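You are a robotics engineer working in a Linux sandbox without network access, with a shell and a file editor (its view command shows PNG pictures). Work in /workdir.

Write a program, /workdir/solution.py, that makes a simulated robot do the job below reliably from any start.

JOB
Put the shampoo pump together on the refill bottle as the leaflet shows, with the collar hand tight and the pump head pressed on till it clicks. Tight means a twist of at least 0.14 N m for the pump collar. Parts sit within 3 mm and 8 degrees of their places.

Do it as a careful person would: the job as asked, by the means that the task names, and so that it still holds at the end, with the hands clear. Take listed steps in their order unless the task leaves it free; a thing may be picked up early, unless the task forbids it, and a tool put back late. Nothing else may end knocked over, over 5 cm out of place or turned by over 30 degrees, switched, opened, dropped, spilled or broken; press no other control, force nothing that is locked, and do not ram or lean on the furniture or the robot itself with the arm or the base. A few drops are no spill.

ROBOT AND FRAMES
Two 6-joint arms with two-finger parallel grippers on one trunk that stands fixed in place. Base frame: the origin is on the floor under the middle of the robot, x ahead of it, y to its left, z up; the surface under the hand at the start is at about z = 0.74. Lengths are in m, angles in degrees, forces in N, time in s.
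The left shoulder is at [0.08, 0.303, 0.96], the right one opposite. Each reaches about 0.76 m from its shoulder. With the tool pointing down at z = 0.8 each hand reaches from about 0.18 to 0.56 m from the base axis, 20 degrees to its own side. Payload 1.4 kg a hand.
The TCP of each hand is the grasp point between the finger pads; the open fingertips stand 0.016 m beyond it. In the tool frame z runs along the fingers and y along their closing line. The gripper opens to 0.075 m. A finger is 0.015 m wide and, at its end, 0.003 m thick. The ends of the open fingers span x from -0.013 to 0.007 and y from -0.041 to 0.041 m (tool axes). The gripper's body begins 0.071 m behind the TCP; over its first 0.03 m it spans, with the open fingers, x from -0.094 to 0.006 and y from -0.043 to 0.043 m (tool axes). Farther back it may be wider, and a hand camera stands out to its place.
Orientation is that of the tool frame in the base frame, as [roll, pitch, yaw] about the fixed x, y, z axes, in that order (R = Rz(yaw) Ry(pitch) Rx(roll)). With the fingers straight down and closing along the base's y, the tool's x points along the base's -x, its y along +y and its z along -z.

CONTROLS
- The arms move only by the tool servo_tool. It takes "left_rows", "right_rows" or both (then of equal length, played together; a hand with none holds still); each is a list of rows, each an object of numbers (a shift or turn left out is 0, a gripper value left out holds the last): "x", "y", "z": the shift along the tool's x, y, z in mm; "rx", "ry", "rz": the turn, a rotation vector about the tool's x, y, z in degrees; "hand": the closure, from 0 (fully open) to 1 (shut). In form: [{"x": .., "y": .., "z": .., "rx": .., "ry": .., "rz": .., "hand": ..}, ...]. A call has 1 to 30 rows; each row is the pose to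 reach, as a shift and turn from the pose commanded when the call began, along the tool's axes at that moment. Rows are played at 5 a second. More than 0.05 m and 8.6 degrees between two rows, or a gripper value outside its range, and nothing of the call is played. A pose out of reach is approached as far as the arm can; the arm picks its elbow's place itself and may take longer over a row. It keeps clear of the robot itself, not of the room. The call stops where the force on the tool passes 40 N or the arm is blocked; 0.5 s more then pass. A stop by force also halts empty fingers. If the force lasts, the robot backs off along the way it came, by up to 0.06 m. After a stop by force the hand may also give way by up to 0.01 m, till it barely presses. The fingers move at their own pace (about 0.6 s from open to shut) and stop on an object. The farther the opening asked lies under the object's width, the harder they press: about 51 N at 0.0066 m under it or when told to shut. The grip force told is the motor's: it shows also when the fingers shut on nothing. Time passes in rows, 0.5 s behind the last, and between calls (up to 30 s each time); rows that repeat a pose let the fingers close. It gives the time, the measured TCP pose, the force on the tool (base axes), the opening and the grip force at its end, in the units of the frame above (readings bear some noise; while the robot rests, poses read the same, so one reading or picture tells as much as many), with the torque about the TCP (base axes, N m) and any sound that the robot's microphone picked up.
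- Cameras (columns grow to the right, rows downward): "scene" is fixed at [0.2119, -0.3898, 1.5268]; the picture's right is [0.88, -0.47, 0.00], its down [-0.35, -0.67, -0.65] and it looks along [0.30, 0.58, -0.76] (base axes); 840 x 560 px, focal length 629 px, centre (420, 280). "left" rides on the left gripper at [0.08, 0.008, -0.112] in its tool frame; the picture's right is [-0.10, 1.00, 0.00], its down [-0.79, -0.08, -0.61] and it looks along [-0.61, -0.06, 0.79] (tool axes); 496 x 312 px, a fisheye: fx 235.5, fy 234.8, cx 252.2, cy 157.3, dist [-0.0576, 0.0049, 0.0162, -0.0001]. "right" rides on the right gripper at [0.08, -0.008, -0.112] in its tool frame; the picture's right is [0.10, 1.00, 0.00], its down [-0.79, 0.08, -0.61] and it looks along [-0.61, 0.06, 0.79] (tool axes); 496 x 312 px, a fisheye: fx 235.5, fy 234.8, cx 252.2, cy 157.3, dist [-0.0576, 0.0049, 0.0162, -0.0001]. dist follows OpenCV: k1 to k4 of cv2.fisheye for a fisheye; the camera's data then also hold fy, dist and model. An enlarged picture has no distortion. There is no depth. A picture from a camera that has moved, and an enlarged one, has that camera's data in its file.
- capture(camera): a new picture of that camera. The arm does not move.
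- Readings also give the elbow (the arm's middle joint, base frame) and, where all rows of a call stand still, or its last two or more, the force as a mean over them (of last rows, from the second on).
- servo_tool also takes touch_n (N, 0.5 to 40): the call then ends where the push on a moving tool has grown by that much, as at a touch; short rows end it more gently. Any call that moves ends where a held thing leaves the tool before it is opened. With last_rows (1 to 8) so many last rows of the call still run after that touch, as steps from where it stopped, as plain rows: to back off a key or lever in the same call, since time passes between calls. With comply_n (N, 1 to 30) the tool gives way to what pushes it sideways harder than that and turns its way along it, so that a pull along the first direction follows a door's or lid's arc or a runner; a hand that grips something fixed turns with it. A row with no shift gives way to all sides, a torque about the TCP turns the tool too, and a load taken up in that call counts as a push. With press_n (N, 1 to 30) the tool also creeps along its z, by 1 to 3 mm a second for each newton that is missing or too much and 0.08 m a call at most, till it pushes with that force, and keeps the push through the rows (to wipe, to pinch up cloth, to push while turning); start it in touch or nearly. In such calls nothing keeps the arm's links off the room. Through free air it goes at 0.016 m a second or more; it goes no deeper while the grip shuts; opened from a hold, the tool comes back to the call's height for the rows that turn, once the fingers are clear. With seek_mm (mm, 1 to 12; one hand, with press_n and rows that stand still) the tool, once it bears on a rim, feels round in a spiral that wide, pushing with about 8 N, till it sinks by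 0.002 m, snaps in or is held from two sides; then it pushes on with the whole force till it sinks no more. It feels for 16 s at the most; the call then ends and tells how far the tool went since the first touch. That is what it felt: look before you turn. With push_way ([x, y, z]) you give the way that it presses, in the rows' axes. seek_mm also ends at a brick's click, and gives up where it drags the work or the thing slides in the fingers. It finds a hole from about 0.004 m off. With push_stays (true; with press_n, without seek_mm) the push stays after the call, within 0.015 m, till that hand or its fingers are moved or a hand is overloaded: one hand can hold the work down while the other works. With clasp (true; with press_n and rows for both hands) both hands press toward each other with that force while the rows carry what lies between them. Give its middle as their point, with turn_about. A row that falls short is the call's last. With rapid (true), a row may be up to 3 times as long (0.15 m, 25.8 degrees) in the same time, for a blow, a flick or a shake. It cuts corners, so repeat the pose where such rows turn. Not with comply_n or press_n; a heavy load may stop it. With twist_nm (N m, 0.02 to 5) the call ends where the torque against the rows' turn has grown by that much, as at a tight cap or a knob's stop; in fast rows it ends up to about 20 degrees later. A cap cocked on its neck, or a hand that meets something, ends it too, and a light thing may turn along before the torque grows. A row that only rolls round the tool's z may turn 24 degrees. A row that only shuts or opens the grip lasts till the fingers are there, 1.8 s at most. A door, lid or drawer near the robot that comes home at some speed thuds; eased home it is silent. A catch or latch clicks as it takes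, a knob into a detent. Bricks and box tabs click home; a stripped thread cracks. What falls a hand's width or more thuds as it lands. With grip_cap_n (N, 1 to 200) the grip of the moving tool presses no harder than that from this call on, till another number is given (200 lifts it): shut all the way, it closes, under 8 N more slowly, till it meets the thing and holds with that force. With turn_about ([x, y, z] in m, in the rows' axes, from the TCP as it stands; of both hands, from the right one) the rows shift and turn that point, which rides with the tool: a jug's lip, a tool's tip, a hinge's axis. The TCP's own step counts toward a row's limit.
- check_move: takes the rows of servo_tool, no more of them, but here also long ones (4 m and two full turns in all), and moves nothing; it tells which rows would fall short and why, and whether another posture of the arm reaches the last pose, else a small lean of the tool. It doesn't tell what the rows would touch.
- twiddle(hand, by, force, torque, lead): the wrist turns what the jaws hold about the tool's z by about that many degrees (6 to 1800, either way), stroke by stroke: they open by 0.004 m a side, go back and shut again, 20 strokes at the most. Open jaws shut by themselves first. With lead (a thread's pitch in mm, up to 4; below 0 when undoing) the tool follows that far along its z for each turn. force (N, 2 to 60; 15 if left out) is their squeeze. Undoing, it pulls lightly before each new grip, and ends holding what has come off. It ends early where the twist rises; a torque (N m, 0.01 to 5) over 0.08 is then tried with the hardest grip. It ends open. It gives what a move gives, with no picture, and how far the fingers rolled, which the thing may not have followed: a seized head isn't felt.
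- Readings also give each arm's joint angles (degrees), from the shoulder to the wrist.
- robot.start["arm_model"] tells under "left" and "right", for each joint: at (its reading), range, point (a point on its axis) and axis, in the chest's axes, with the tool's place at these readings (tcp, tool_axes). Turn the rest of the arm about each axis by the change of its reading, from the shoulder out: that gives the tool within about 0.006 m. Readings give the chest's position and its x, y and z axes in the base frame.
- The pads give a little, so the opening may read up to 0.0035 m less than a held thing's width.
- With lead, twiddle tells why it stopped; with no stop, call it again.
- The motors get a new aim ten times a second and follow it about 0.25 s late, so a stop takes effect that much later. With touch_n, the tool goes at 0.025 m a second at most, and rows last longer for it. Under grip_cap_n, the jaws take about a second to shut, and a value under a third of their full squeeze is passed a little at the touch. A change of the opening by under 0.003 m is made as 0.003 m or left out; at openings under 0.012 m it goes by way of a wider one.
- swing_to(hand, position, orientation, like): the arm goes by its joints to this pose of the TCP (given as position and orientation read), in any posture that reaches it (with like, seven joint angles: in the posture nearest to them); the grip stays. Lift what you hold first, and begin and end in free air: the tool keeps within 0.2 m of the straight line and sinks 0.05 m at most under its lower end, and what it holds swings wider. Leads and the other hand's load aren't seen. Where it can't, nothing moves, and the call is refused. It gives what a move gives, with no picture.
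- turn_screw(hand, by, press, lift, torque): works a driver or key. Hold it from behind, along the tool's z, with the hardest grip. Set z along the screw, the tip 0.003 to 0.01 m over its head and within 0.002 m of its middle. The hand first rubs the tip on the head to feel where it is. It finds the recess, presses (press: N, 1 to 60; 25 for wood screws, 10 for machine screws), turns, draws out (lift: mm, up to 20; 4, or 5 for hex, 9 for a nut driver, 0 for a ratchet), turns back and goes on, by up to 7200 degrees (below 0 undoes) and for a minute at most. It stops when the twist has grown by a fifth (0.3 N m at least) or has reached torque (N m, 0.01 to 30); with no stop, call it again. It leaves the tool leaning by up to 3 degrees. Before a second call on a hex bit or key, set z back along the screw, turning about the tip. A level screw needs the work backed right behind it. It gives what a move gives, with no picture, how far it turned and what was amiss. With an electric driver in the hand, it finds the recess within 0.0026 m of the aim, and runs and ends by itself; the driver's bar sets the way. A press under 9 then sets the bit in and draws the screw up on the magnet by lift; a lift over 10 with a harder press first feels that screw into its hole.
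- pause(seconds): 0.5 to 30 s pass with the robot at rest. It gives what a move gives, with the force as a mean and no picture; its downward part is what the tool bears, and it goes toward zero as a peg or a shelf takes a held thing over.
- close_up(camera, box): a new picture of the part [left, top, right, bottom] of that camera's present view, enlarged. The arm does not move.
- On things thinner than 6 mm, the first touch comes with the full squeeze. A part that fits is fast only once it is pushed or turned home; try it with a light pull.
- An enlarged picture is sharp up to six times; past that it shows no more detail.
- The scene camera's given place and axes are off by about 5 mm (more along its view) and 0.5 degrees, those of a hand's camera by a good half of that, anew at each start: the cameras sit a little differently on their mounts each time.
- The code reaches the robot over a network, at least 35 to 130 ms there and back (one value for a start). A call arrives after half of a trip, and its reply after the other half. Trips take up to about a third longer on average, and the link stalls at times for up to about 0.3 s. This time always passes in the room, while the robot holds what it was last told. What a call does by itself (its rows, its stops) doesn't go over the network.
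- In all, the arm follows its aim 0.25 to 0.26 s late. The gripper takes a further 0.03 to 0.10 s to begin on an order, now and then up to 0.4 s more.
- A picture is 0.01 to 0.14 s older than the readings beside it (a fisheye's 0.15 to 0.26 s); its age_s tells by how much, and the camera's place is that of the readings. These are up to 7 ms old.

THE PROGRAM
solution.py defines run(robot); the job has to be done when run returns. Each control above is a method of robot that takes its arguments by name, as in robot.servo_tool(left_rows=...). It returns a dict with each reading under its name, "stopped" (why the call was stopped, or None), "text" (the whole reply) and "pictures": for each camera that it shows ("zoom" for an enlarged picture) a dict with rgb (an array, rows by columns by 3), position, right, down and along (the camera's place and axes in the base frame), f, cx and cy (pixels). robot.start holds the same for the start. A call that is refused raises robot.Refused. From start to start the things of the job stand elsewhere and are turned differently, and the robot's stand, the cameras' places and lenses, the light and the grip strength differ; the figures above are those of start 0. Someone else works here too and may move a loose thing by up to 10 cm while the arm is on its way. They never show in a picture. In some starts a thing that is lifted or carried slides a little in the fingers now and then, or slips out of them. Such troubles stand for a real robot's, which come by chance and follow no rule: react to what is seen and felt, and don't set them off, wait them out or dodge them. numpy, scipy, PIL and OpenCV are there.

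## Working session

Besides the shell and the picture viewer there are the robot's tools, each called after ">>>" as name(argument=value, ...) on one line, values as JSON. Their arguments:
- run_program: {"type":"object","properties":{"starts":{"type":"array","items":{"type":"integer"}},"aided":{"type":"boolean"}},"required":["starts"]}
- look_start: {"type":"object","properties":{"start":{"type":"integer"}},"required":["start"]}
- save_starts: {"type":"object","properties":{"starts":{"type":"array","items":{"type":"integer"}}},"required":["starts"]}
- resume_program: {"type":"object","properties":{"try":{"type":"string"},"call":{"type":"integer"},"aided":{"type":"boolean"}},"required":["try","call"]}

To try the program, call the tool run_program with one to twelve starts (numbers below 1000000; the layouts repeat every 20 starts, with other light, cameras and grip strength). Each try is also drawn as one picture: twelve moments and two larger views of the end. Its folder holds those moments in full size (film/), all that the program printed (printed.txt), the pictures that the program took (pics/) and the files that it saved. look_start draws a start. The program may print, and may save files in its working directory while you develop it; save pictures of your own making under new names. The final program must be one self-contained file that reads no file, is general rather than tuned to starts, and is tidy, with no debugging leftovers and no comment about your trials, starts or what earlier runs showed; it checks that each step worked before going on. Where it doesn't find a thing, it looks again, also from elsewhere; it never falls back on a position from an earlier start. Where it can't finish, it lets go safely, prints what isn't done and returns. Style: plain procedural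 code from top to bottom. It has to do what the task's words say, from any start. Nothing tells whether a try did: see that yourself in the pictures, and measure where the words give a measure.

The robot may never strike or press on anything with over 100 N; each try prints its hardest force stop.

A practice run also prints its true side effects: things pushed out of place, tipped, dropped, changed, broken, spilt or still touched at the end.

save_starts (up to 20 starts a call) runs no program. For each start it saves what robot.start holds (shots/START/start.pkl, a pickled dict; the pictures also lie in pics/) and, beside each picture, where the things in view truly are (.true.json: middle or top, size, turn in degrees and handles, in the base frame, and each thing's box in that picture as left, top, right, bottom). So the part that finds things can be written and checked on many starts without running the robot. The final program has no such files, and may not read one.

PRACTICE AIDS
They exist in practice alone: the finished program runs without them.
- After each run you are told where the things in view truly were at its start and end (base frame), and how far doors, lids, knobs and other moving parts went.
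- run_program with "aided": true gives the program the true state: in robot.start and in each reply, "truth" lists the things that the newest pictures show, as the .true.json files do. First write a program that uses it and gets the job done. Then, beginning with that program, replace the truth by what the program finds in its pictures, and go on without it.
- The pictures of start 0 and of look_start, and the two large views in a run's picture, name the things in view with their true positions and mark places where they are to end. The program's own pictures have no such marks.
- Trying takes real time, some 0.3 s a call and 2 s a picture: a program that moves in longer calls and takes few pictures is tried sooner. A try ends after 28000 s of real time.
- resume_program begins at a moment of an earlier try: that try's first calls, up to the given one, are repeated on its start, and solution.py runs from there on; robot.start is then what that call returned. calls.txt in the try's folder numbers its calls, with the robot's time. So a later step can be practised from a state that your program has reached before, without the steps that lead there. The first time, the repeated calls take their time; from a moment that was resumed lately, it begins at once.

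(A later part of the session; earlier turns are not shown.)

```bash
cd /workdir && cat src/n_job.py dev/hook.py dev/x_c.py build.py; sed -n 150,247p src/i_find.py
```

```text
# ---------------------------------------------------------------- the job

def mount(robot, name):
    """Put a part on the bottle."""
    hand = next((hand for hand in SIDE if name in arms[hand]["holds"]), None) or fetch(robot, name)
    bring(robot, hand, name)
    sounds.clear()
    try:
        insert(robot, hand, name)
    except RuntimeError:
        if gripping(hand):
            raise
    if name == "head":
        press_head(robot, hand)
    release(robot, hand)
    note(robot.pause(seconds=0.5))
    withdraw(robot, hand)
    if not seated(robot, hand, name):
        raise RuntimeError(f"the {name} is not in its place")
    built.append(name)


def swivel(hand, start, end, force=0.0):
    """Postures that take the jaws round the collar from one azimuth to another."""
    steps = paced(int(abs(end - start) / 5.5) + 1)
    return [pressing(hand, collar_grip(start + (end - start) * t), force) for t in steps]


def stroke(robot, hand, start, end):
    """Turn the collar by one stroke. Returns whether its twist rose."""
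    jaws(robot, hand, 0, FORCE["collar"])
    arms[hand]["width"] = SPOTS["collar"][0][1]
    check_grip(hand, "collar")
    reply = follow(robot, {hand: swivel(hand, start, end, 4)}, twist_nm=0.2)
    log("stroke", reply["stopped"], reply[hand + "_wrist_torque"], reply[hand + "_force"], heading(-tool(hand)[:3, 0]))  # DEBUG
    if not reply["stopped"]:
        ease(robot, hand)
    jaws(robot, hand, 62)
    return bool(reply["stopped"])


def tighten(robot):
    """Hold the bottle with one hand and screw the collar tight with the other."""
    for hand in SIDE:
        park(robot, hand)
    value, grasp, start, end = choose_hold()
    log("hold", value, grasp, start, end)  # DEBUG
    if value < -50:
        raise RuntimeError("the bottle cannot be held")
    holder, hand = grasp.hand, OTHER[grasp.hand]
    reach(robot, "bottle", grasp, (2, 0.7, 0.01, 0.01))
    ease(robot, holder)
    jaws(robot, hand, 62)
    travel(robot, hand, joints_for(hand, raised(collar_grip(start), 40)))
    stops = 0
    for _ in range(int(2000 / (start - end)) + 4):
        T = inspect(robot, hand, "collar", (1.5, 2, 1, 1))
        report("collar", "bottle")  # DEBUG
        if T is None:
            raise RuntimeError("the collar is not where it was")
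        if stops >= 2 and T[2, 3] < TIGHT + 2:
            break
        slide(robot, hand, collar_grip(start), 6)
        stops = stops + 1 if stroke(robot, hand, start, end) else 0
        follow(robot, {hand: swivel(hand, start - (start - heading(-tool(hand)[:3, 0]) + 20) % 360 + 20, start)})
    else:
        raise RuntimeError("the collar does not get tight")
    places["piston"] = places["bottle"] @ shift(z=SEATS["piston"].height)
    withdraw(robot, hand)
    park(robot, hand)
    release(robot, holder)
    withdraw(robot, holder)


def press_head(robot, hand):
    """Press the held head down till it clicks."""
    jaws(robot, hand, 0, 50)
    for force in range(5, 36, 5):
        height = at(tool(hand), arms[hand]["holds"]["head"][:3, 3])[2] - places["bottle"][2, 3]
        reply = follow(robot, {hand: [pressing(hand, on_axis(hand, "head", height), force)] * 2})
        log("press", force, height, reply[hand + "_force"], arms[hand]["opening"], sounds[-1])  # DEBUG
        close_up(robot, hand, mouth("collar"), 60), report("head", "piston", "bottle")  # DEBUG
        if "click" in "".join(sounds):
            break
    ease(robot, hand)


def clear_hands(robot):
    """Stand a held bottle down, open hands that carry nothing, and draw both arms back."""
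    for hand in SIDE:
        ease(robot, hand)
    for hand, arm in sorted(arms.items(), key=lambda item: -tool(item[0])[2, 3]):
        if arm["holds"] and not gripping(hand):
            fallen = next(iter(arm["holds"]))
            release(robot, hand)
            set_bottle(pose(places[fallen], np.r_[places[fallen][:2, 3], TABLE])) if fallen == "bottle" else lose(fallen)
        elif "bottle" in arm["holds"]:
            stand_bottle(robot, hand)
        elif arm["shut"] and not arm["holds"]:
            release(robot, hand, 14)
        if abs(arm["q"] - REST).max() > 5:
            withdraw(robot, hand, raised if arm["holds"] else backed)
            park(robot, hand)


def attempt(robot, step, *names):
    """Carry out a step. After a mishap, draw back, look afresh and try again."""
    for turn in range(5):
        try:
            if turn:
                unsure.update(["bottle", *names])
                clear_hands(robot)
                bring_bottle(robot)
            return step(robot, *names)
        except (RuntimeError, robot.Refused) as error:
            problem = str(error)
            log("PROBLEM", problem)  # DEBUG
    raise RuntimeError(problem)


def put_down(robot, hand):
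    """Lay what a hand holds on a free patch of the table."""
    points, bodies = laden(hand), obstacles(hand)
    for x, y, yaw in itertools.product((330, 280, 380), (150, 220, 290), range(0, 360, 45)):
        T = shift(x, SIDE[hand] * y) @ rz(yaw) @ ry(180)
        T = raised(T, TABLE + 1 - at(T, points)[:, 2].min())
        if rating(hand, [T, raised(T, 50)], points, bodies, 0) > -50:
            travel(robot, hand, joints_for(hand, raised(T, 50)))
            glide(robot, hand, T, 5)
            release(robot, hand)
            return withdraw(robot, hand)


def run(robot):
    steps = [("move the bottle into reach", bring_bottle), *((f"put on the {name}", mount, name) for name in PARTS[:-1]),
             ("tighten the collar", tighten), ("read the label", read_label), ("put on the head", mount, "head")]
    try:
        survey(robot)
        while steps:
            attempt(robot, *steps[0][1:])
            checkpoint(steps[0][0].split()[-1])  # DEBUG
            steps.pop(0)
        print("The pump is assembled.")
    except (RuntimeError, robot.Refused) as problem:
        print(f"Stopped: {problem}. Not done:", "; ".join(step[0] for step in steps))
    try:
        clear_hands(robot)
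        for hand in SIDE:
            if arms[hand]["holds"]:
                put_down(robot, hand)
    except (RuntimeError, robot.Refused) as problem:
        print(f"The hands could not be cleared: {problem}.")
import pickle,time,os,traceback,sys,copy,re
np.set_printoptions(precision=2,suppress=True,linewidth=200,legacy='1.25')
DEV={'calls':0,'time':0,'truth':{},'first':{},'t0':time.time(),'gauge':np.eye(4),'n':0,'dyn':[]}
NAMES={'bottle':'refill bottle','seal':'neck seal','barrel':'pump barrel','ball':'valve ball','spring':'pump spring','piston':'piston','collar':'pump collar','head':'pump head','valve board':'valve board','plunger board':'plunger board'}
START=int(re.search(r'start(\d+)',os.getcwd()).group(1)) if 'start' in os.getcwd() else 0
def fmt(a):
    if isinstance(a,float): return '%.2f'%a
    if isinstance(a,dict): return '{'+', '.join(f'{k}: {fmt(v)}' for k,v in a.items())+'}'
    if isinstance(a,(list,tuple)): return '['+', '.join(map(fmt,a))+']'
    if isinstance(a,np.ndarray) and a.shape==(4,4): return '<%s z%s y%.0f>'%(a[:3,3].round(1),a[:3,2].round(2),heading(a[:3,0]))
    return str(a)
def log(*a):
    with open('log.txt','a') as f: f.write('%d %.0fs '%(DEV['calls'],DEV['time'])+' '.join(map(fmt,a))+'\n')
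def keep_truth(r):
    t=r.get('truth')
    if t:
        for x in (t['things'] if isinstance(t,dict) and 'things' in t else t):
            if isinstance(x,dict): DEV['truth'][x['name']]=dict(x,call=DEV['calls']);DEV['first'].setdefault(x['name'],x)
def report(*names):
    for n in names:
        t=DEV['truth'].get(NAMES[n])
        if t:
            c=np.array(t['centre'])*1e3
            log('   TRUTH',n,c,'tilt',t['tilt'],'yaw',t['yaw'],'z',np.array(t['foot_top_z'])*1e3-740,'age',DEV['calls']-t['call'],*(('err',at(inv(DEV['gauge']),middle_of(n))-c,'tilt',angle_between(places[n][:3,2],UP)) if n in places else ()),{k:v for k,v in t.items() if k not in ('name','centre','size','yaw','tilt','foot_top_z','box','call')} or '')
class Spy:
    def __init__(s,robot): s.robot=robot;s.start=robot.start;s.Refused=robot.Refused;keep_truth(robot.start)
    def __getattr__(s,name):
        def call(**k):
            DEV['calls']+=1
            try: r=getattr(s.robot,name)(**k)
            except s.Refused as e:
                log('REFUSED',name,str(e)[:300]);raise
            DEV['time']=r.get('time',DEV['time']);keep_truth(r)
            if 'left_position' in r:
                DEV['reply']={k:v for k,v in r.items() if k not in('pictures','truth')}
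                DEV['dyn'].append((DEV['calls'],name,{h:a.get('command') for h,a in arms.items()},DEV['reply']))
                other=[l for l in r['text'].split('\n') if l and not re.match(r'(left|right|time|chest)',l)]
                if other and name!='swing_to': log('   SAID',name,' | '.join(other)[:500])
            return r
        return call
def dump(name,obj):
    with open(name,'wb') as f: pickle.dump(obj,f)
def checkpoint(tag):
    dump('state_%s.pkl'%tag,dict(arms=arms,places=places,fixed=fixed,built=built,unsure=unsure,dev={k:DEV[k] for k in ('calls','time','truth','first','gauge')},extra=DEV.get('extra')))
    log('CHECKPOINT',tag)
def restore(path):
    d=pickle.load(open(path,'rb'));arms.update(d['arms']);places.update(d['places']);fixed.update(d['fixed']);built[:]=d['built'];unsure.update(d['unsure']);DEV.update(d['dev']);DEV['extra']=d['extra']
def cached(robot):
    P,A,Gg,L=pickle.load(open(f'/workdir/data/found{START}.pkl','rb'))
    wake(robot)
    for h in SIDE: arms[h].update({k:A[h][k] for k in ('base','offset','mount','table')})
    places.update(P);fixed['leaflet']=(solid('white',blocks=L[0]['pieces'],spacing=50),*L[1:]);DEV['gauge']=Gg
    fixed['deck']=(DECK,np.eye(4),1.0)
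    follow(robot,{h:sweep(h,arms[h]['q'],REST) for h in SIDE})
def pack(v): return {**{k:x for k,x in v.items() if k!='hands'},'rgb':cv2.imencode('.jpg',v['rgb'],[1,97])[1]}
def bodyname(b): return next((n for n in LOOKS if LOOKS[n] is b or BODIES[n] is b),'post' if b is POST else None)
_fit,_find=fit,find
def overlay(v,cam,things,others):
    v=dict(v,T=cam);im=v['rgb'].copy()
    for body,T in things:
        p,t,a,free=visible_edges(v,body,T,[*v['hands'],*others,*[(b,U,0) for b,U in things if U is not T]])
        for u,f in zip(project(v,p),free): cv2.circle(im,tuple(u.round().astype(int).tolist()),1,(0,255,0) if f else (255,255,0),-1)
    return im
def keep(kind,views,names,things,cams,others,**more):
    DEV['n']+=1;os.makedirs('ov',exist_ok=True);tag='ov/%04d_%s_%s'%(DEV['calls'],kind,'_'.join(map(str,names)))
    if len(views)>5 or not views: return
    cv2.imwrite(tag+'.jpg',np.hstack([overlay(v,cams.get(v['stand'],v['T']),things,others) for v in views])[...,::-1],[1,88])
    dump(tag+'.pkl',dict(views=[pack(v) for v in views],arms=arms,places=places,built=built,truth=DEV['truth'],gauge=DEV['gauge'],others=[(bodyname(b),T,m) for b,T,m in others],**more))
_fit_hard=fit_hard
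def fit_hard(views,guesses,others,*a,**k):
    r=_fit_hard(views,guesses,others,*a,**k)
    if 1:
        keep('fit',views,list(guesses),[(guesses[n][0],r[0][n]) for n in guesses],r[2],others,guesses={n:(bodyname(g[0]),*g[1:]) for n,g in guesses.items()},result=r)
    return r
def find(views,name,*a,**k):
    DEV['finding']=True
    try: T,sup=_find(views,name,*a,**k)
    finally: DEV['finding']=False
    keep('find',views,[name],[(LOOKS[name],T)] if T is not None else [],{},around(name),args=a,result=T)
    log('found',name,T,sup)
    return T,sup
def hooked(f):
    def g(robot):
        try: f(Spy(robot))
        except Exception:
            log(traceback.format_exc());print(traceback.format_exc()[-200:])
        log('real',time.time()-DEV['t0'],'cpu',time.process_time());dump('dyn.pkl',DEV['dyn'])
    return g

def gauge():
    names=[n for n in places if NAMES[n] in DEV['truth']]
    A=np.array([np.array(DEV['truth'][NAMES[n]]['centre'])*1e3 for n in names]);B=np.array([middle_of(n) for n in names])
    ok=norm(A-B)<25;a=A[ok]-A[ok].mean(0);b=B[ok]-B[ok].mean(0);yaw=np.degrees(np.arctan2((a[:,0]*b[:,1]-a[:,1]*b[:,0]).sum(),(a[:,:2]*b[:,:2]).sum()))
    DEV['gauge']=shift(*B[ok].mean(0)[:2])@rz(yaw)@shift(*-A[ok].mean(0)[:2]);log('survey errors',dict(zip(names,at(inv(DEV['gauge']),B)-A)),'unsure',unsure)
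_survey=survey
def survey(robot):
    _survey(robot)
    if DEV['truth']: gauge()
    checkpoint('survey')
def tell(robot,hand,*a):
    r=DEV['reply'];close_up(robot,hand,at(places['bottle'],[0,0,130]),60);t=DEV['truth'];c,b=t['pump collar'],t['refill bottle']
    log(*a,'F',r[hand+'_force'],'M',r[hand+'_wrist_torque'],'Mo',r[OTHER[hand]+'_wrist_torque'],'lag6 %.2f'%(arms[hand]['command']-arms[hand]['q'])[5],'az %.1f'%heading(-tool(hand)[:3,0]),'z %.1f'%(tool(hand)[2,3]-740),'w',arms[hand]['opening'],'collar',c['yaw'],c['tilt'],c['foot_top_z'][0]*1e3-740,'bottle',b['centre'][:2],b['yaw'],b['tilt'])
_mouth=mouth
def thread(robot,mode):
    global mouth
    SEATS['collar']=Seat('bottle',122,120,117)
    mouth=lambda n:_mouth('bottle' if n=='piston' else n)
    bring_bottle(robot)
    hand=fetch(robot,'collar');bring(robot,hand,'collar');watch(robot,hand,'collar');line_up(robot,hand,'collar',131,1);lower(robot,hand,'collar',114.5,2.5)
    tell(robot,hand,'placed');release(robot,hand);withdraw(robot,hand);built.append('collar')
    places['collar']=places['bottle']@shift(z=117);inspect(robot,hand,'collar')
    for h in SIDE: park(robot,h)
    value,grasp,start,end=choose_hold();log('hold',value,grasp,start,end)
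    holder,hand=grasp.hand,OTHER[grasp.hand]
    reach(robot,'bottle',grasp,(2,.7,.01,.01));ease(robot,holder);jaws(robot,hand,62)
    if mode=='twiddle': start=start-(start-end)/2
    travel(robot,hand,joints_for(hand,raised(collar_grip(start),40)))
    inspect(robot,hand,'collar',(1.5,2,1,1));slide(robot,hand,collar_grip(start),6);checkpoint('ready')
    if mode=='twiddle':
        for by in (40,90,360,360,360,360,360,90):
            note(robot.twiddle(hand=hand,by=by,force=20,torque=.2,lead=3));tell(robot,hand,'twiddled',by)
        return
    tight=0
    for k in range(34):
        inspect(robot,hand,'collar',(1.5,2,1,1));slide(robot,hand,collar_grip(start),6)
        jaws(robot,hand,0,20 if tight<2 else 35 if tight<4 else 60);tell(robot,hand,'gripped',tight)
        near=DEV['truth']['pump collar']['foot_top_z'][0]*1e3-740<109.5
        n=5 if near else 1
        for i in range(n):
            r=follow(robot,{hand:swivel(hand,start+(end-start)*i/n,start+(end-start)*(i+1)/n,mode)});tell(robot,hand,'  turned',i)
            if r['stopped']: break
        tight+=abs(r[hand+'_wrist_torque'][2])>.22
        ease(robot,hand);jaws(robot,hand,62)
        follow(robot,{hand:swivel(hand,start-(start-heading(-tool(hand)[:3,0])+20)%360+20,start)})
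        if tight>=6: break
_run=run
def run(robot):
    modes={0:4,10:0,9:'twiddle',16:8}
    if START not in modes: return _run(robot)
    cached(robot);thread(robot,modes[START])
"""build.py final | build.py [dev/experiment.py]  -> solution.py"""
import glob,sys,re
src=''.join(open(f).read() for f in sorted(glob.glob('/workdir/src/*.py')))
if sys.argv[1:]==['final']:
    src=''.join(l for l in src.splitlines(True) if not l.rstrip().endswith('# DEBUG'))
else:
    src+='\n\n'+open('/workdir/dev/hook.py').read()
    if sys.argv[1:]: src+='\n\n'+open(sys.argv[1]).read()
    src+='\nrun=hooked(run)\n'
compile(src,'solution.py','exec')
open('/workdir/solution.py','w').write(src)
print(len(src.splitlines()),'lines')
    return min(norm(at(A, ends) - at(B, ends)).max(), turned)


def around(*skipped):
    """The bodies that stand about, with their poses, leaving out the named ones."""
    return [(BODIES[name], T, 1.0) for name, T in places.items() if name not in skipped] + list(fixed.values())


def best_views(views, name, T, count):
    """The views that show most of a thing, and largest."""
    worth = []
    for view in views:
        points = visible_edges(view, LOOKS[name], T, [*view["hands"], *around(name)])[0]
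        worth.append(len(points) * min(view["f"], 500) / norm(T[:3, 3] - view["T"][:3, 3]) ** 1.5)
    return [views[i] for i in np.argsort(worth)[::-1][:count] if worth[i]]


def guess(name, T, doubt):
    """A guess for fit that may be off by so many mm and degrees, across and along the vertical."""
    across, high, tilt, yaw = doubt
    frame = shift(*at(T, LOOKS[name]["middle"]))
    return LOOKS[name], T, frame, np.array([across, across, high, tilt, tilt, yaw], float)


def find(views, name, region=WORKSPACE):
    """Search the views for a thing. Returns its likeliest pose and the share of its edges that they bear out."""
    others = around(name, *BOARDS) + [(POST, places[BOARDS[0]], 1)]
    doubt = {"bottle": (5, 3, 0.3, 0.01), "ball": (3, 3, 0.01, 0.01)}.get(name, (4, 3, 12, 12))
    results = [(0, None, 0)]
    for T, score in glints(views, others, region) if name == "ball" else candidates(views, name, others, region):
        if score > 0.05:
            poses, support, _ = fit(best_views(views, name, T, 8), {name: guess(name, T, doubt)}, around(name))
            log("  candidate", name, T, score, poses[name], support[name])  # DEBUG
            results.append((support[name] ** 2 * score, poses[name], support[name]))
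    return max(results, key=lambda result: result[0])[1:]


def label_yaw(views, T):
    """How the bottle at T is turned, from the two upright edges of its label, and how plain these are."""
    cameras = fit(views, {"bottle": guess("bottle", T, (0.01, 0.01, 0.01, 0.01))}, around("bottle"))[2]
    out, heights = disc(1, 0, count=360), np.arange(26, 66, 2.0)
    points = T[:3, 3] + 28.7 * out + heights[:, None, None] * UP
    steps = []
    for view in views:
        view = dict(view, T=cameras[view["stand"]])
        light = sample(view, tones(view["rgb"])[..., 2], points.reshape(-1, 3), around(*built, *BOARDS))
        light = light.reshape(len(heights), -1)
        light[:, (unit(view["T"][:3, 3] - points[0]) * out).sum(1) < 0.25] = np.nan
        step = sum(np.roll(light, -k, 1) - np.roll(light, k, 1) for k in (1, 2, 3, 4)) / 4
        steps.append(np.median(np.nan_to_num(step), 0))
    steps = np.mean(steps, 0)
    score = np.roll(steps, int(LABEL)) - np.roll(steps, -int(LABEL))
    return score.argmax() + 90.0, score.max()


def find_leaflet(spots):
    """A block that covers the leaflet, from the printed spots on its leaning face; else a wall behind the things."""
    spots = spots[(spots[:, 0] > 600) & (spots[:, 0] < 950) & (abs(spots[:, 1]) < 500) & (spots[:, 2] > TABLE + 15)]
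    if len(spots) < 15:
        return solid("white", blocks=[box((690, -600, TABLE), (750, 600, TABLE + 320))], spacing=50), np.eye(4), 1.0
    a, b, c = spots[np.random.default_rng(0).integers(len(spots), size=(3, 300))]
    normals = unit(np.cross(b - a, c - a))
    near = (abs(((spots[:, None] - a) * normals).sum(-1)) < 4) & (norm(normals) > 0.5)
    spots = spots[near[:, near.sum(0).argmax()]]
    back = np.linalg.svd(spots - spots.mean(0))[2][2]
    back *= np.sign(back[0])
    side = unit(np.cross(UP, back))
    T = pose(np.c_[back, side, np.cross(back, side)], spots.mean(0))
    width = at(inv(T), spots)[:, 1]
    T = T @ shift(0, (width.min() + width.max()) / 2, (TABLE - T[2, 3]) / T[2, 2])
    half = max(420 - np.ptp(width) / 2, np.ptp(width) / 2) + 5
    return solid("white", blocks=[box((0, -half, 0), (60, half, 320))], spacing=50), T, 1.0


def headroom(name, T):
    """How far a thing at T is above what it would rest on."""
    points = at(T, BODIES[name]["edges"][:, 0])
    boards = [distance(LOOKS[board], at(inv(places[board]), points)).min() for board in BOARDS]
    return min(points[:, 2].min() - TABLE, *boards)


def level():
    """Tilt and lift the calibrated frame till the things rest on the table and the boards. Returns that change."""
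    things, middle, x = [name for name in places if name not in BOARDS], shift(500, 50, TABLE), np.zeros(3)
    for board in BOARDS:
        places[board][2, 3] = TABLE
    levers = np.array([[1, places[name][1, 3] - 50, 500 - places[name][0, 3]] for name in things]) * [1, RAD, RAD]
    for width in (4, 2, 1, 1):
        change = moved(np.eye(4), middle, np.r_[0, 0, x, 0])
        error = np.array([headroom(name, change @ places[name]) for name in things])
        weighted = levers.T / (1 + (error / width) ** 2) ** 2
        x = np.linalg.solve(weighted @ levers + np.diag([0.02, 2, 2]), weighted @ (levers @ x - error))
    log("level", x, dict(zip(things, error)))  # DEBUG
    for arm in arms.values():
        arm["base"] = change @ arm["base"]
    for name in things:
        places[name] = change @ places[name]
    return change
```

```bash
cd /workdir && cat dev/r3.py dev/q1.py dev/fake.py dev/all.sh dev/s5.py; sed -n 1,150p src/i_find.py
```

```text
from q1 import *
def coils(view,T):
    middle=at(T,BODIES['spring']['middle'])
    way=unit(project(view,middle+T[:3,2])-project(view,middle))*view['f']/norm(middle-view['T'][:3,3])
    def stroke(mm):
        half=(way*mm/2).round().astype(int);n=abs(half).max()
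        return cv2.line(np.zeros((2*n+1,2*n+1),np.uint8),n-half,n+half,1)
    t=tones(view['rgb'])
    pic=np.stack([t[...,2],2*(t[...,1]-t[...,0])],-1)
    thin=norm(cv2.morphologyEx(pic,cv2.MORPH_CLOSE,stroke(3.5))-cv2.morphologyEx(pic,cv2.MORPH_OPEN,stroke(3.5)))
    g=likeness('grey',view['rgb'],view['table'])
    a=ramp(thin,.08,.4)*(0.25+0.75*g)
    return ramp(thin,.1,.5),a,cv2.morphologyEx(a,cv2.MORPH_CLOSE,stroke(7))
ims=[]
for f in sys.argv[1:]:
    r,c=f.split(':')
    f=glob.glob(f'../runs/013_start{r}/ov/{int(c):04d}*.pkl')[0]
    d=loadov(f)
    T=d['result'][0]['spring'] if 'guesses' in d else d['result']
    for v in d['views'][:2]:
        p=middle_of('spring',T);u=project(v,p);s=int(32*v['f']/norm(p-v['T'][:3,3]))
        def crop(i): return cv2.getRectSubPix(i,(2*s,2*s),tuple(u.astype(float)))
        g=lambda a:np.repeat((a*255).astype(np.uint8)[...,None],3,2)
        w=coils(v,T)
        ims+=[crop(v['rgb']),crop(g(w[0])),crop(g(w[1])),crop(g(w[2]))]
sheet(ims,cols=8,size=195)
from lib import *
def loadov(f):
    d=pickle.load(open(f,'rb'));arms.clear();arms.update(d['arms']);places.clear();places.update(d['places']);built[:]=d['built'];fixed.clear()
    for v in d['views']: v['rgb']=cv2.imdecode(v['rgb'],1);locate_view(v)
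    d['others']=[((POST if n=='post' else BODIES[n]),T,m) for n,T,m in d['others'] if n]
    return d
if __name__=='__main__':
    ims=[]
    for f in sys.argv[2:]:
        d=loadov(f)
        for v in d['views']:
            print(v['table'])
            ims+=[v['rgb'],np.repeat((likeness(sys.argv[1],v['rgb'],v['table'])*255).astype(np.uint8)[...,None],3,2)]
    sheet(ims,cols=6,size=260)
"""Dry run of solution.py on a kinematic robot with perfect perception: python3 fake.py START"""
import os,sys,pickle,numpy as np
k=sys.argv[1];os.makedirs(f'/tmp/fake_start{k}',exist_ok=True);os.chdir(f'/tmp/fake_start{k}');open('log.txt','w')
exec(compile(open('/workdir/solution.py').read(),'/workdir/solution.py','exec'))
class Fake:
    class Refused(Exception): pass
    def __init__(s):
        s.start=pickle.load(open(f'/workdir/shots/{k}/start.pkl','rb'));s.T={h:read_pose(s.start,h) for h in SIDE};s.w={h:75 for h in SIDE};s.t=0
        s.truth=list(pickle.load(open(f'/workdir/data/survey{k}.pkl','rb'))['truth'].values())
    def reply(s):
        r={'stopped':None,'text':'','time':s.t,'truth':s.truth}
        for h,T in s.T.items():
            r.update({h+'_position':T[:3,3]/1e3,h+'_orientation':Rotation.from_matrix(T[:3,:3]).as_euler('xyz',degrees=True),h+'_grip_width':s.w[h]/1e3,h+'_force':[0,0,0],h+'_mean force':[0,0,0],h+'_finger_force':0,h+'_wrist_torque':[0,0,0]})
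        return r
    def servo_tool(s,**k):
        for h in SIDE:
            T0=last=s.T[h];rows=k.get(h+'_rows',[]);assert len(rows)<=30
            for r in rows:
                T=T0@pose(rot([r.get(a,0) for a in('rx','ry','rz')]),[r.get(a,0) for a in 'xyz']);g=gap(last,T);assert norm(g[:3])<50 and norm(g[3:])<8.6,g;last=T
                if 'hand' in r: s.w[h]=75*(1-r['hand']) if r['hand']<1 or 'grip_cap_n' not in k else s.width
            s.T[h]=last
        s.t+=.7+.2*max(len(k.get(h+'_rows',[])) for h in SIDE);return s.reply()
    def swing_to(s,**k): return s.reply()
    def twiddle(s,**k): return s.reply()
    def pause(s,**k): return s.reply()
    def close_up(s,**k): s.t+=.1;DEV['pics']=DEV.get('pics',0)+1;return {'pictures':{'zoom':{'rgb':np.full((496,496,3),100,np.uint8),'f':900,'cx':248,'cy':248}}}
R=Fake();PLAY*=0;DROOP*=0;SHAKE*=0;STIFFNESS*=1e3
def find(views,name,*a,**kw): return places[name],1.
def fit(views,g,*a,**kw): return {n:x[1] for n,x in g.items()},{n:1. for n in g},{}
def fit_hard(views,g,others,name,*a):
    r=fit(views,g)
    if name=='spring' and 'spring' in places and 'barrel' in g: r[1]['spring']=0
    return r
def label_yaw(v,T): return DEV['truth']['refill bottle']['yaw'],1
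def report(*a): pass
def checkpoint(t): log('CHECK',t,'cpu',time.process_time())
def survey(robot):
    cached(robot)
    if START==4: places['barrel']=pickle.load(open('/workdir/data/bak/found4.pkl','rb'))[0]['barrel']
_reach,_stroke=reach,stroke
def reach(robot,name,grasp,*a,**kw): R.width=grasp.width;return _reach(robot,name,grasp,*a,**kw)
def stroke(robot,hand,a,b):
    R.width=45.8;_stroke(robot,hand,a,b);d=min((a-b)/120,places['collar'][2,3]-TABLE-TIGHT);places['collar']=raised(places['collar'],-d);return d<.1
_jaws=jaws
def jaws(robot,hand,o,f=0):
    if f and arms[hand]['holds']: R.width=arms[hand]['width']
    return _jaws(robot,hand,o,f)
run(R);print(k,'sim',R.t,'calls',DEV['calls'],'pics',DEV.get('pics'),'cpu',time.process_time(),flush=True)
export OMP_NUM_THREADS=1; python3 $1 $(seq 0 9) $2 > /tmp/a.txt 2>&1 & python3 $1 $(seq 10 19) $2 > /tmp/b.txt 2>&1; wait; cat /tmp/a.txt /tmp/b.txt > /tmp/all.txt
from lib import *
def prepare(k):
    d=load(k);V=d['views']
    for h in SIDE:
        arms[h]['table']=np.median([tones(v['rgb'][::8,::8]) for v in V if v['hand']==h],(0,1,2))
    for v in V: v['table']=table_tones(v['rgb'],arms[v['hand']]['table'])
    return d,V
if __name__=='__main__':
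  for k in [int(a) for a in sys.argv[1:] if a!='-v']:
    d,V=prepare(k);t0=time.time()
    fixed['leaflet']=find_leaflet(d['spots']);find_boards(V)
    for n in ['bottle','collar','piston','seal','barrel','head','spring','ball']:
        T,sup=find(V,n)
        if sup>SEEN: places[n]=T
    G=level();fixed['leaflet']=find_leaflet(at(G,d['spots']))
    A=np.array([np.array(d['truth'][NAMES[n]]['centre'])*1e3 for n in places]);B=np.array([at(places[n],BODIES[n]['middle']) for n in places])
    ok=norm(A-B)<25;a=A[ok]-A[ok].mean(0);b=B[ok]-B[ok].mean(0);yaw=np.degrees(np.arctan2((a[:,0]*b[:,1]-a[:,1]*b[:,0]).sum(),(a[:,:2]*b[:,:2]).sum()))
    Gg=shift(*B[ok].mean(0)[:2])@rz(yaw)@shift(*-A[ok].mean(0)[:2]);E=at(inv(Gg),B)-A
    print(k,gap(shift(510,50,740),G@shift(510,50,740))[2:5],' | '.join('%s %d,%d,%d %d'%(n[:3],*e.round(),round(angle_between(places[n][:3,2],UP)-d['truth'][NAMES[n]]['tilt']))+(' y%d'%wrap(heading(places[n][:3,0])-yaw-d['truth'][NAMES[n]]['yaw']) if n in ('head',*BOARDS) else '') for n,e in zip(places,E)),set(NAMES)-set(places) or '','t %.1f'%(time.time()-t0),flush=True)
    pickle.dump((dict(places),dict(arms),Gg,fixed['leaflet']),open(f'../data/found{k}.pkl','wb'))


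# ---------------------------------------------------------------- finding things

WORKSPACE = np.array([[290.0, -430], [680, 560]])
STANDING, LYING, UPSIDE_DOWN = (0, 24), (80, 100), (156, 180)
STANCES = {"seal": [STANDING, UPSIDE_DOWN], "barrel": [(75, 105)], "spring": [STANDING, LYING],
           "piston": [STANDING, LYING], "collar": [STANDING, LYING, UPSIDE_DOWN], "head": [STANDING, LYING, UPSIDE_DOWN],
           "bottle": [(0, 0)]}


def covered(view, bodies):
    """Which pixels of a view the bodies cover, with a little to spare."""
    mask = np.zeros(view["rgb"].shape[:2], np.uint8)
    for body, T, _ in bodies:
        for piece in body["pieces"]:
            if at(inv(view["T"]) @ T, piece)[:, 2].max() > 10:
                cv2.fillConvexPoly(mask, cv2.convexHull(project(view, at(T, piece)).astype(np.int32)), 1)
    return cv2.dilate(mask, np.ones((7, 7))) > 0


def sample(view, picture, points, others):
    """The values of a picture made from a view at points in space; NaN where the view does not show them."""
    picture = np.pad(np.where(covered(view, [*view["hands"], *others]), np.nan, picture), 1, constant_values=np.nan)
    column, row = np.clip(project(view, points) + 1.5, 0, len(picture) - 1).astype(np.int32).T
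    return picture[row, column]


def presence(views, body, points, others):
    """How well the views agree that each point is filled with the body's colour, from 0 to 1."""
    total, count = np.full(len(points), np.log(0.2), np.float32), np.ones(len(points), np.float32)
    live = np.arange(len(points))
    for view in views:
        like = likeness(body["colour"], view["rgb"], view["table"])
        if body["wiry"]:
            size = int(5 * view["f"] / norm(points[len(points) // 2] - view["T"][:3, 3])) + 2
            like = cv2.morphologyEx(like, cv2.MORPH_CLOSE, np.ones((size, size)))
        values = sample(view, np.log(0.08 + cv2.blur(like, (3, 3))), points[live], others)
        total[live] += np.nan_to_num(values)
        count[live] += np.isfinite(values)
        live = live[(count[live] < 6) | (total[live] > count[live] * np.log(0.12))]
    return np.exp(total / count)


def plan_view(views, mix, region, cell, height, others):
    """What the views agree on for a level plane, as a mix of tones. Returns its grid and the values there."""
    grid = np.mgrid[tuple(slice(a, b, cell) for a, b in zip(*region))]
    points = np.c_[grid.reshape(2, -1).T, np.full(grid[0].size, height)]
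    layers = np.array([sample(view, (tones(cv2.blur(view["rgb"], (3, 3))) - view["table"]) @ mix, points, others)
                       for view in views])
    layers[0, np.isnan(layers).all(0)] = 0
    return grid, np.nanmedian(layers, 0).reshape(grid[0].shape), np.isfinite(layers).sum(0).reshape(grid[0].shape)


def find_boards(views):
    """Enter the two boards in places: pale rectangles in a plan of the table that is made from all the views."""
    cell = 2.5
    grid, plan, _ = plan_view(views, [-5, -3.2, 1], WORKSPACE, cell, TABLE + 5, around())
    plan = plan.clip(-0.3, 0.5)
    yaws, scores = np.arange(-134, -45, 1.5), []
    for yaw in yaws:
        score = 0
        for side, (length, away) in enumerate([(75, 82), (82, 75)] * 2):
            u, v, _ = at(rz(-yaw - 90 * side), np.mgrid[-48:49, -48:49, :1].reshape(3, -1).T * cell).T
            step = (abs(v) < length) * (away - u) * np.exp(-((away - u) / 6) ** 2)
            score += np.sqrt(cv2.filter2D(plan, -1, step.reshape(97, 97) / abs(step).sum()).clip(0))
        scores.append(score)
    scores, found = np.array(scores), []
    for _ in BOARDS:
        k, i, j = np.unravel_index(scores.argmax(), scores.shape)
        found.append(shift(*grid[:, i, j], TABLE) @ rz(yaws[k]))
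        log("  board", found[-1], yaws[k], scores.max())  # DEBUG
        scores[:, norm(np.moveaxis(grid, 0, -1) - grid[:, i, j]) < 150] = 0
    log("  next", scores.max())  # DEBUG
    for name, T in zip(BOARDS, sorted(found, key=lambda T: -T[1, 3])):
        poses, _, _ = fit(best_views(views, name, T, 12), {name: guess(name, T, (4, 1, 0.01, 2))}, around())
        places[name] = poses[name]


def probes(body, inner, outer, count=140):
    """Points near the body's surface, at signed distances between inner and outer."""
    corners = np.vstack(body["pieces"])
    points = np.random.default_rng(0).uniform(corners.min(0) - outer - 1, corners.max(0) + outer + 1, (20000, 3))
    d = distance(body, points)
    return points[(d > inner) & (d < outer)][:count]


def glints(views, others, region):
    """Poses for the ball, with scores: small cool patches that have warm wood all round them."""
    ring = (abs(norm(np.moveaxis(np.mgrid[-7:8, -7:8], 0, -1)) - 6) < 0.6).astype(np.uint8)
    found = []
    for floor in (TABLE, TABLE + 8):
        grid, cool, count = plan_view(views, [-1, 1, 0], region + [[-12], [12]], 1.5, floor + 8.5, others)
        score = (cv2.blur(cool, (4, 4)) - cv2.dilate(cool, ring)) * (count > 1)
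        peaks = np.argwhere(score == cv2.dilate(score, np.ones((15, 15))))
        found += [(shift(*grid[:, i, j], floor), score[i, j]) for i, j in peaks]
    return sorted(found, key=lambda item: -item[1])[:4]


def candidates(views, name, others, region):
    """For each way in which a thing may rest, the poses that best fill the space that has its colour, with scores."""
    body, rng = LOOKS[name], np.random.default_rng(0)
    cell, top = (5, 870) if name == "bottle" else (3, 806)
    low = np.r_[region[0], TABLE - 4]
    grid = np.mgrid[tuple(slice(a, b, cell) for a, b in zip(low, [*region[1], top]))].astype(np.float32)
    points = grid.reshape(3, -1).T
    volume = presence(views, body, points, others)
    odds = np.maximum(volume.astype(float) - 0.2, 1e-3) ** 3
    volume = np.pad(volume.reshape(grid.shape[1:]), 1)
    inside, outside = probes(body, -2, -0.4) - body["middle"], probes(body, 3, 7) - body["middle"]
    hull = np.vstack(BODIES[name]["pieces"])
    hull = hull[ConvexHull(hull).vertices] - body["middle"]
    weights = np.r_[np.full(len(inside), 1 / len(inside)), np.full(len(outside), -0.8 / len(outside))]

    def rested(angles, p):
        R = Rotation.from_euler("zyz", angles, degrees=True).as_matrix()
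        below = (R[:, 2] @ hull.T).min(1)
        p[:, 2] = np.clip(p[:, 2] + below, TABLE - 3, TABLE + (0 if name == "bottle" else 9)) - below
        index = (np.vstack([inside, outside]) @ R.mT + (p[:, None] - low)) / cell + 1
        return angles, p, map_coordinates(volume, index.transpose(2, 0, 1), order=1) @ weights

    found = []
    for least, most in STANCES[name]:
        limits = np.array([[-999, least, -999], [999, most, 999]])
        angles = rng.uniform(*limits, (1500, 3))
        p = points[rng.choice(len(points), len(angles), p=odds / odds.sum())] - Rotation.from_euler(
            "zyz", angles, degrees=True).apply(inside[rng.integers(len(inside), size=len(angles))])
        angles, p, score = rested(angles, p)
        for size in np.geomspace(1, 0.1, 30):
            turns = rng.normal(size=p.shape) * size * min(700 / body["radius"], 25)
            trial = rested(np.clip(angles + turns, *limits), p + rng.normal(size=p.shape) * size * (2 + body["radius"] / 8))
            better = trial[2] > score
            angles[better], p[better], score[better] = (values[better] for values in trial)
            keep = np.argsort(-score)[:max(int(0.88 * len(score)), 120)]
            angles, p, score = angles[keep], p[keep], score[keep]
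        best = []
        for (spin, tilt, yaw), middle, value in zip(angles, p, score):
            T = shift(*middle) @ rz(yaw) @ ry(tilt) @ rz(spin) @ shift(*-body["middle"])
            if len(best) < 2 and all(apart(name, T, other) > body["radius"] for other, _ in best):
                best.append((T, value))
        found += best
    return [(T, value) for T, value in found if value > 0.75 * max(value for _, value in found)]


def apart(name, A, B):
    """How far two poses of a thing differ, leaving out what its symmetry hides."""
    body = BODIES[name]
    ends = body["middle"] + body["radius"] * np.array([UP, -UP] + [[1, 0, 0]] * (name == "head"))
    turned = norm(at(A, ends[::-1]) - at(B, ends)).max() if name == "spring" else np.inf
    return min(norm(at(A, ends) - at(B, ends)).max(), turned)
```

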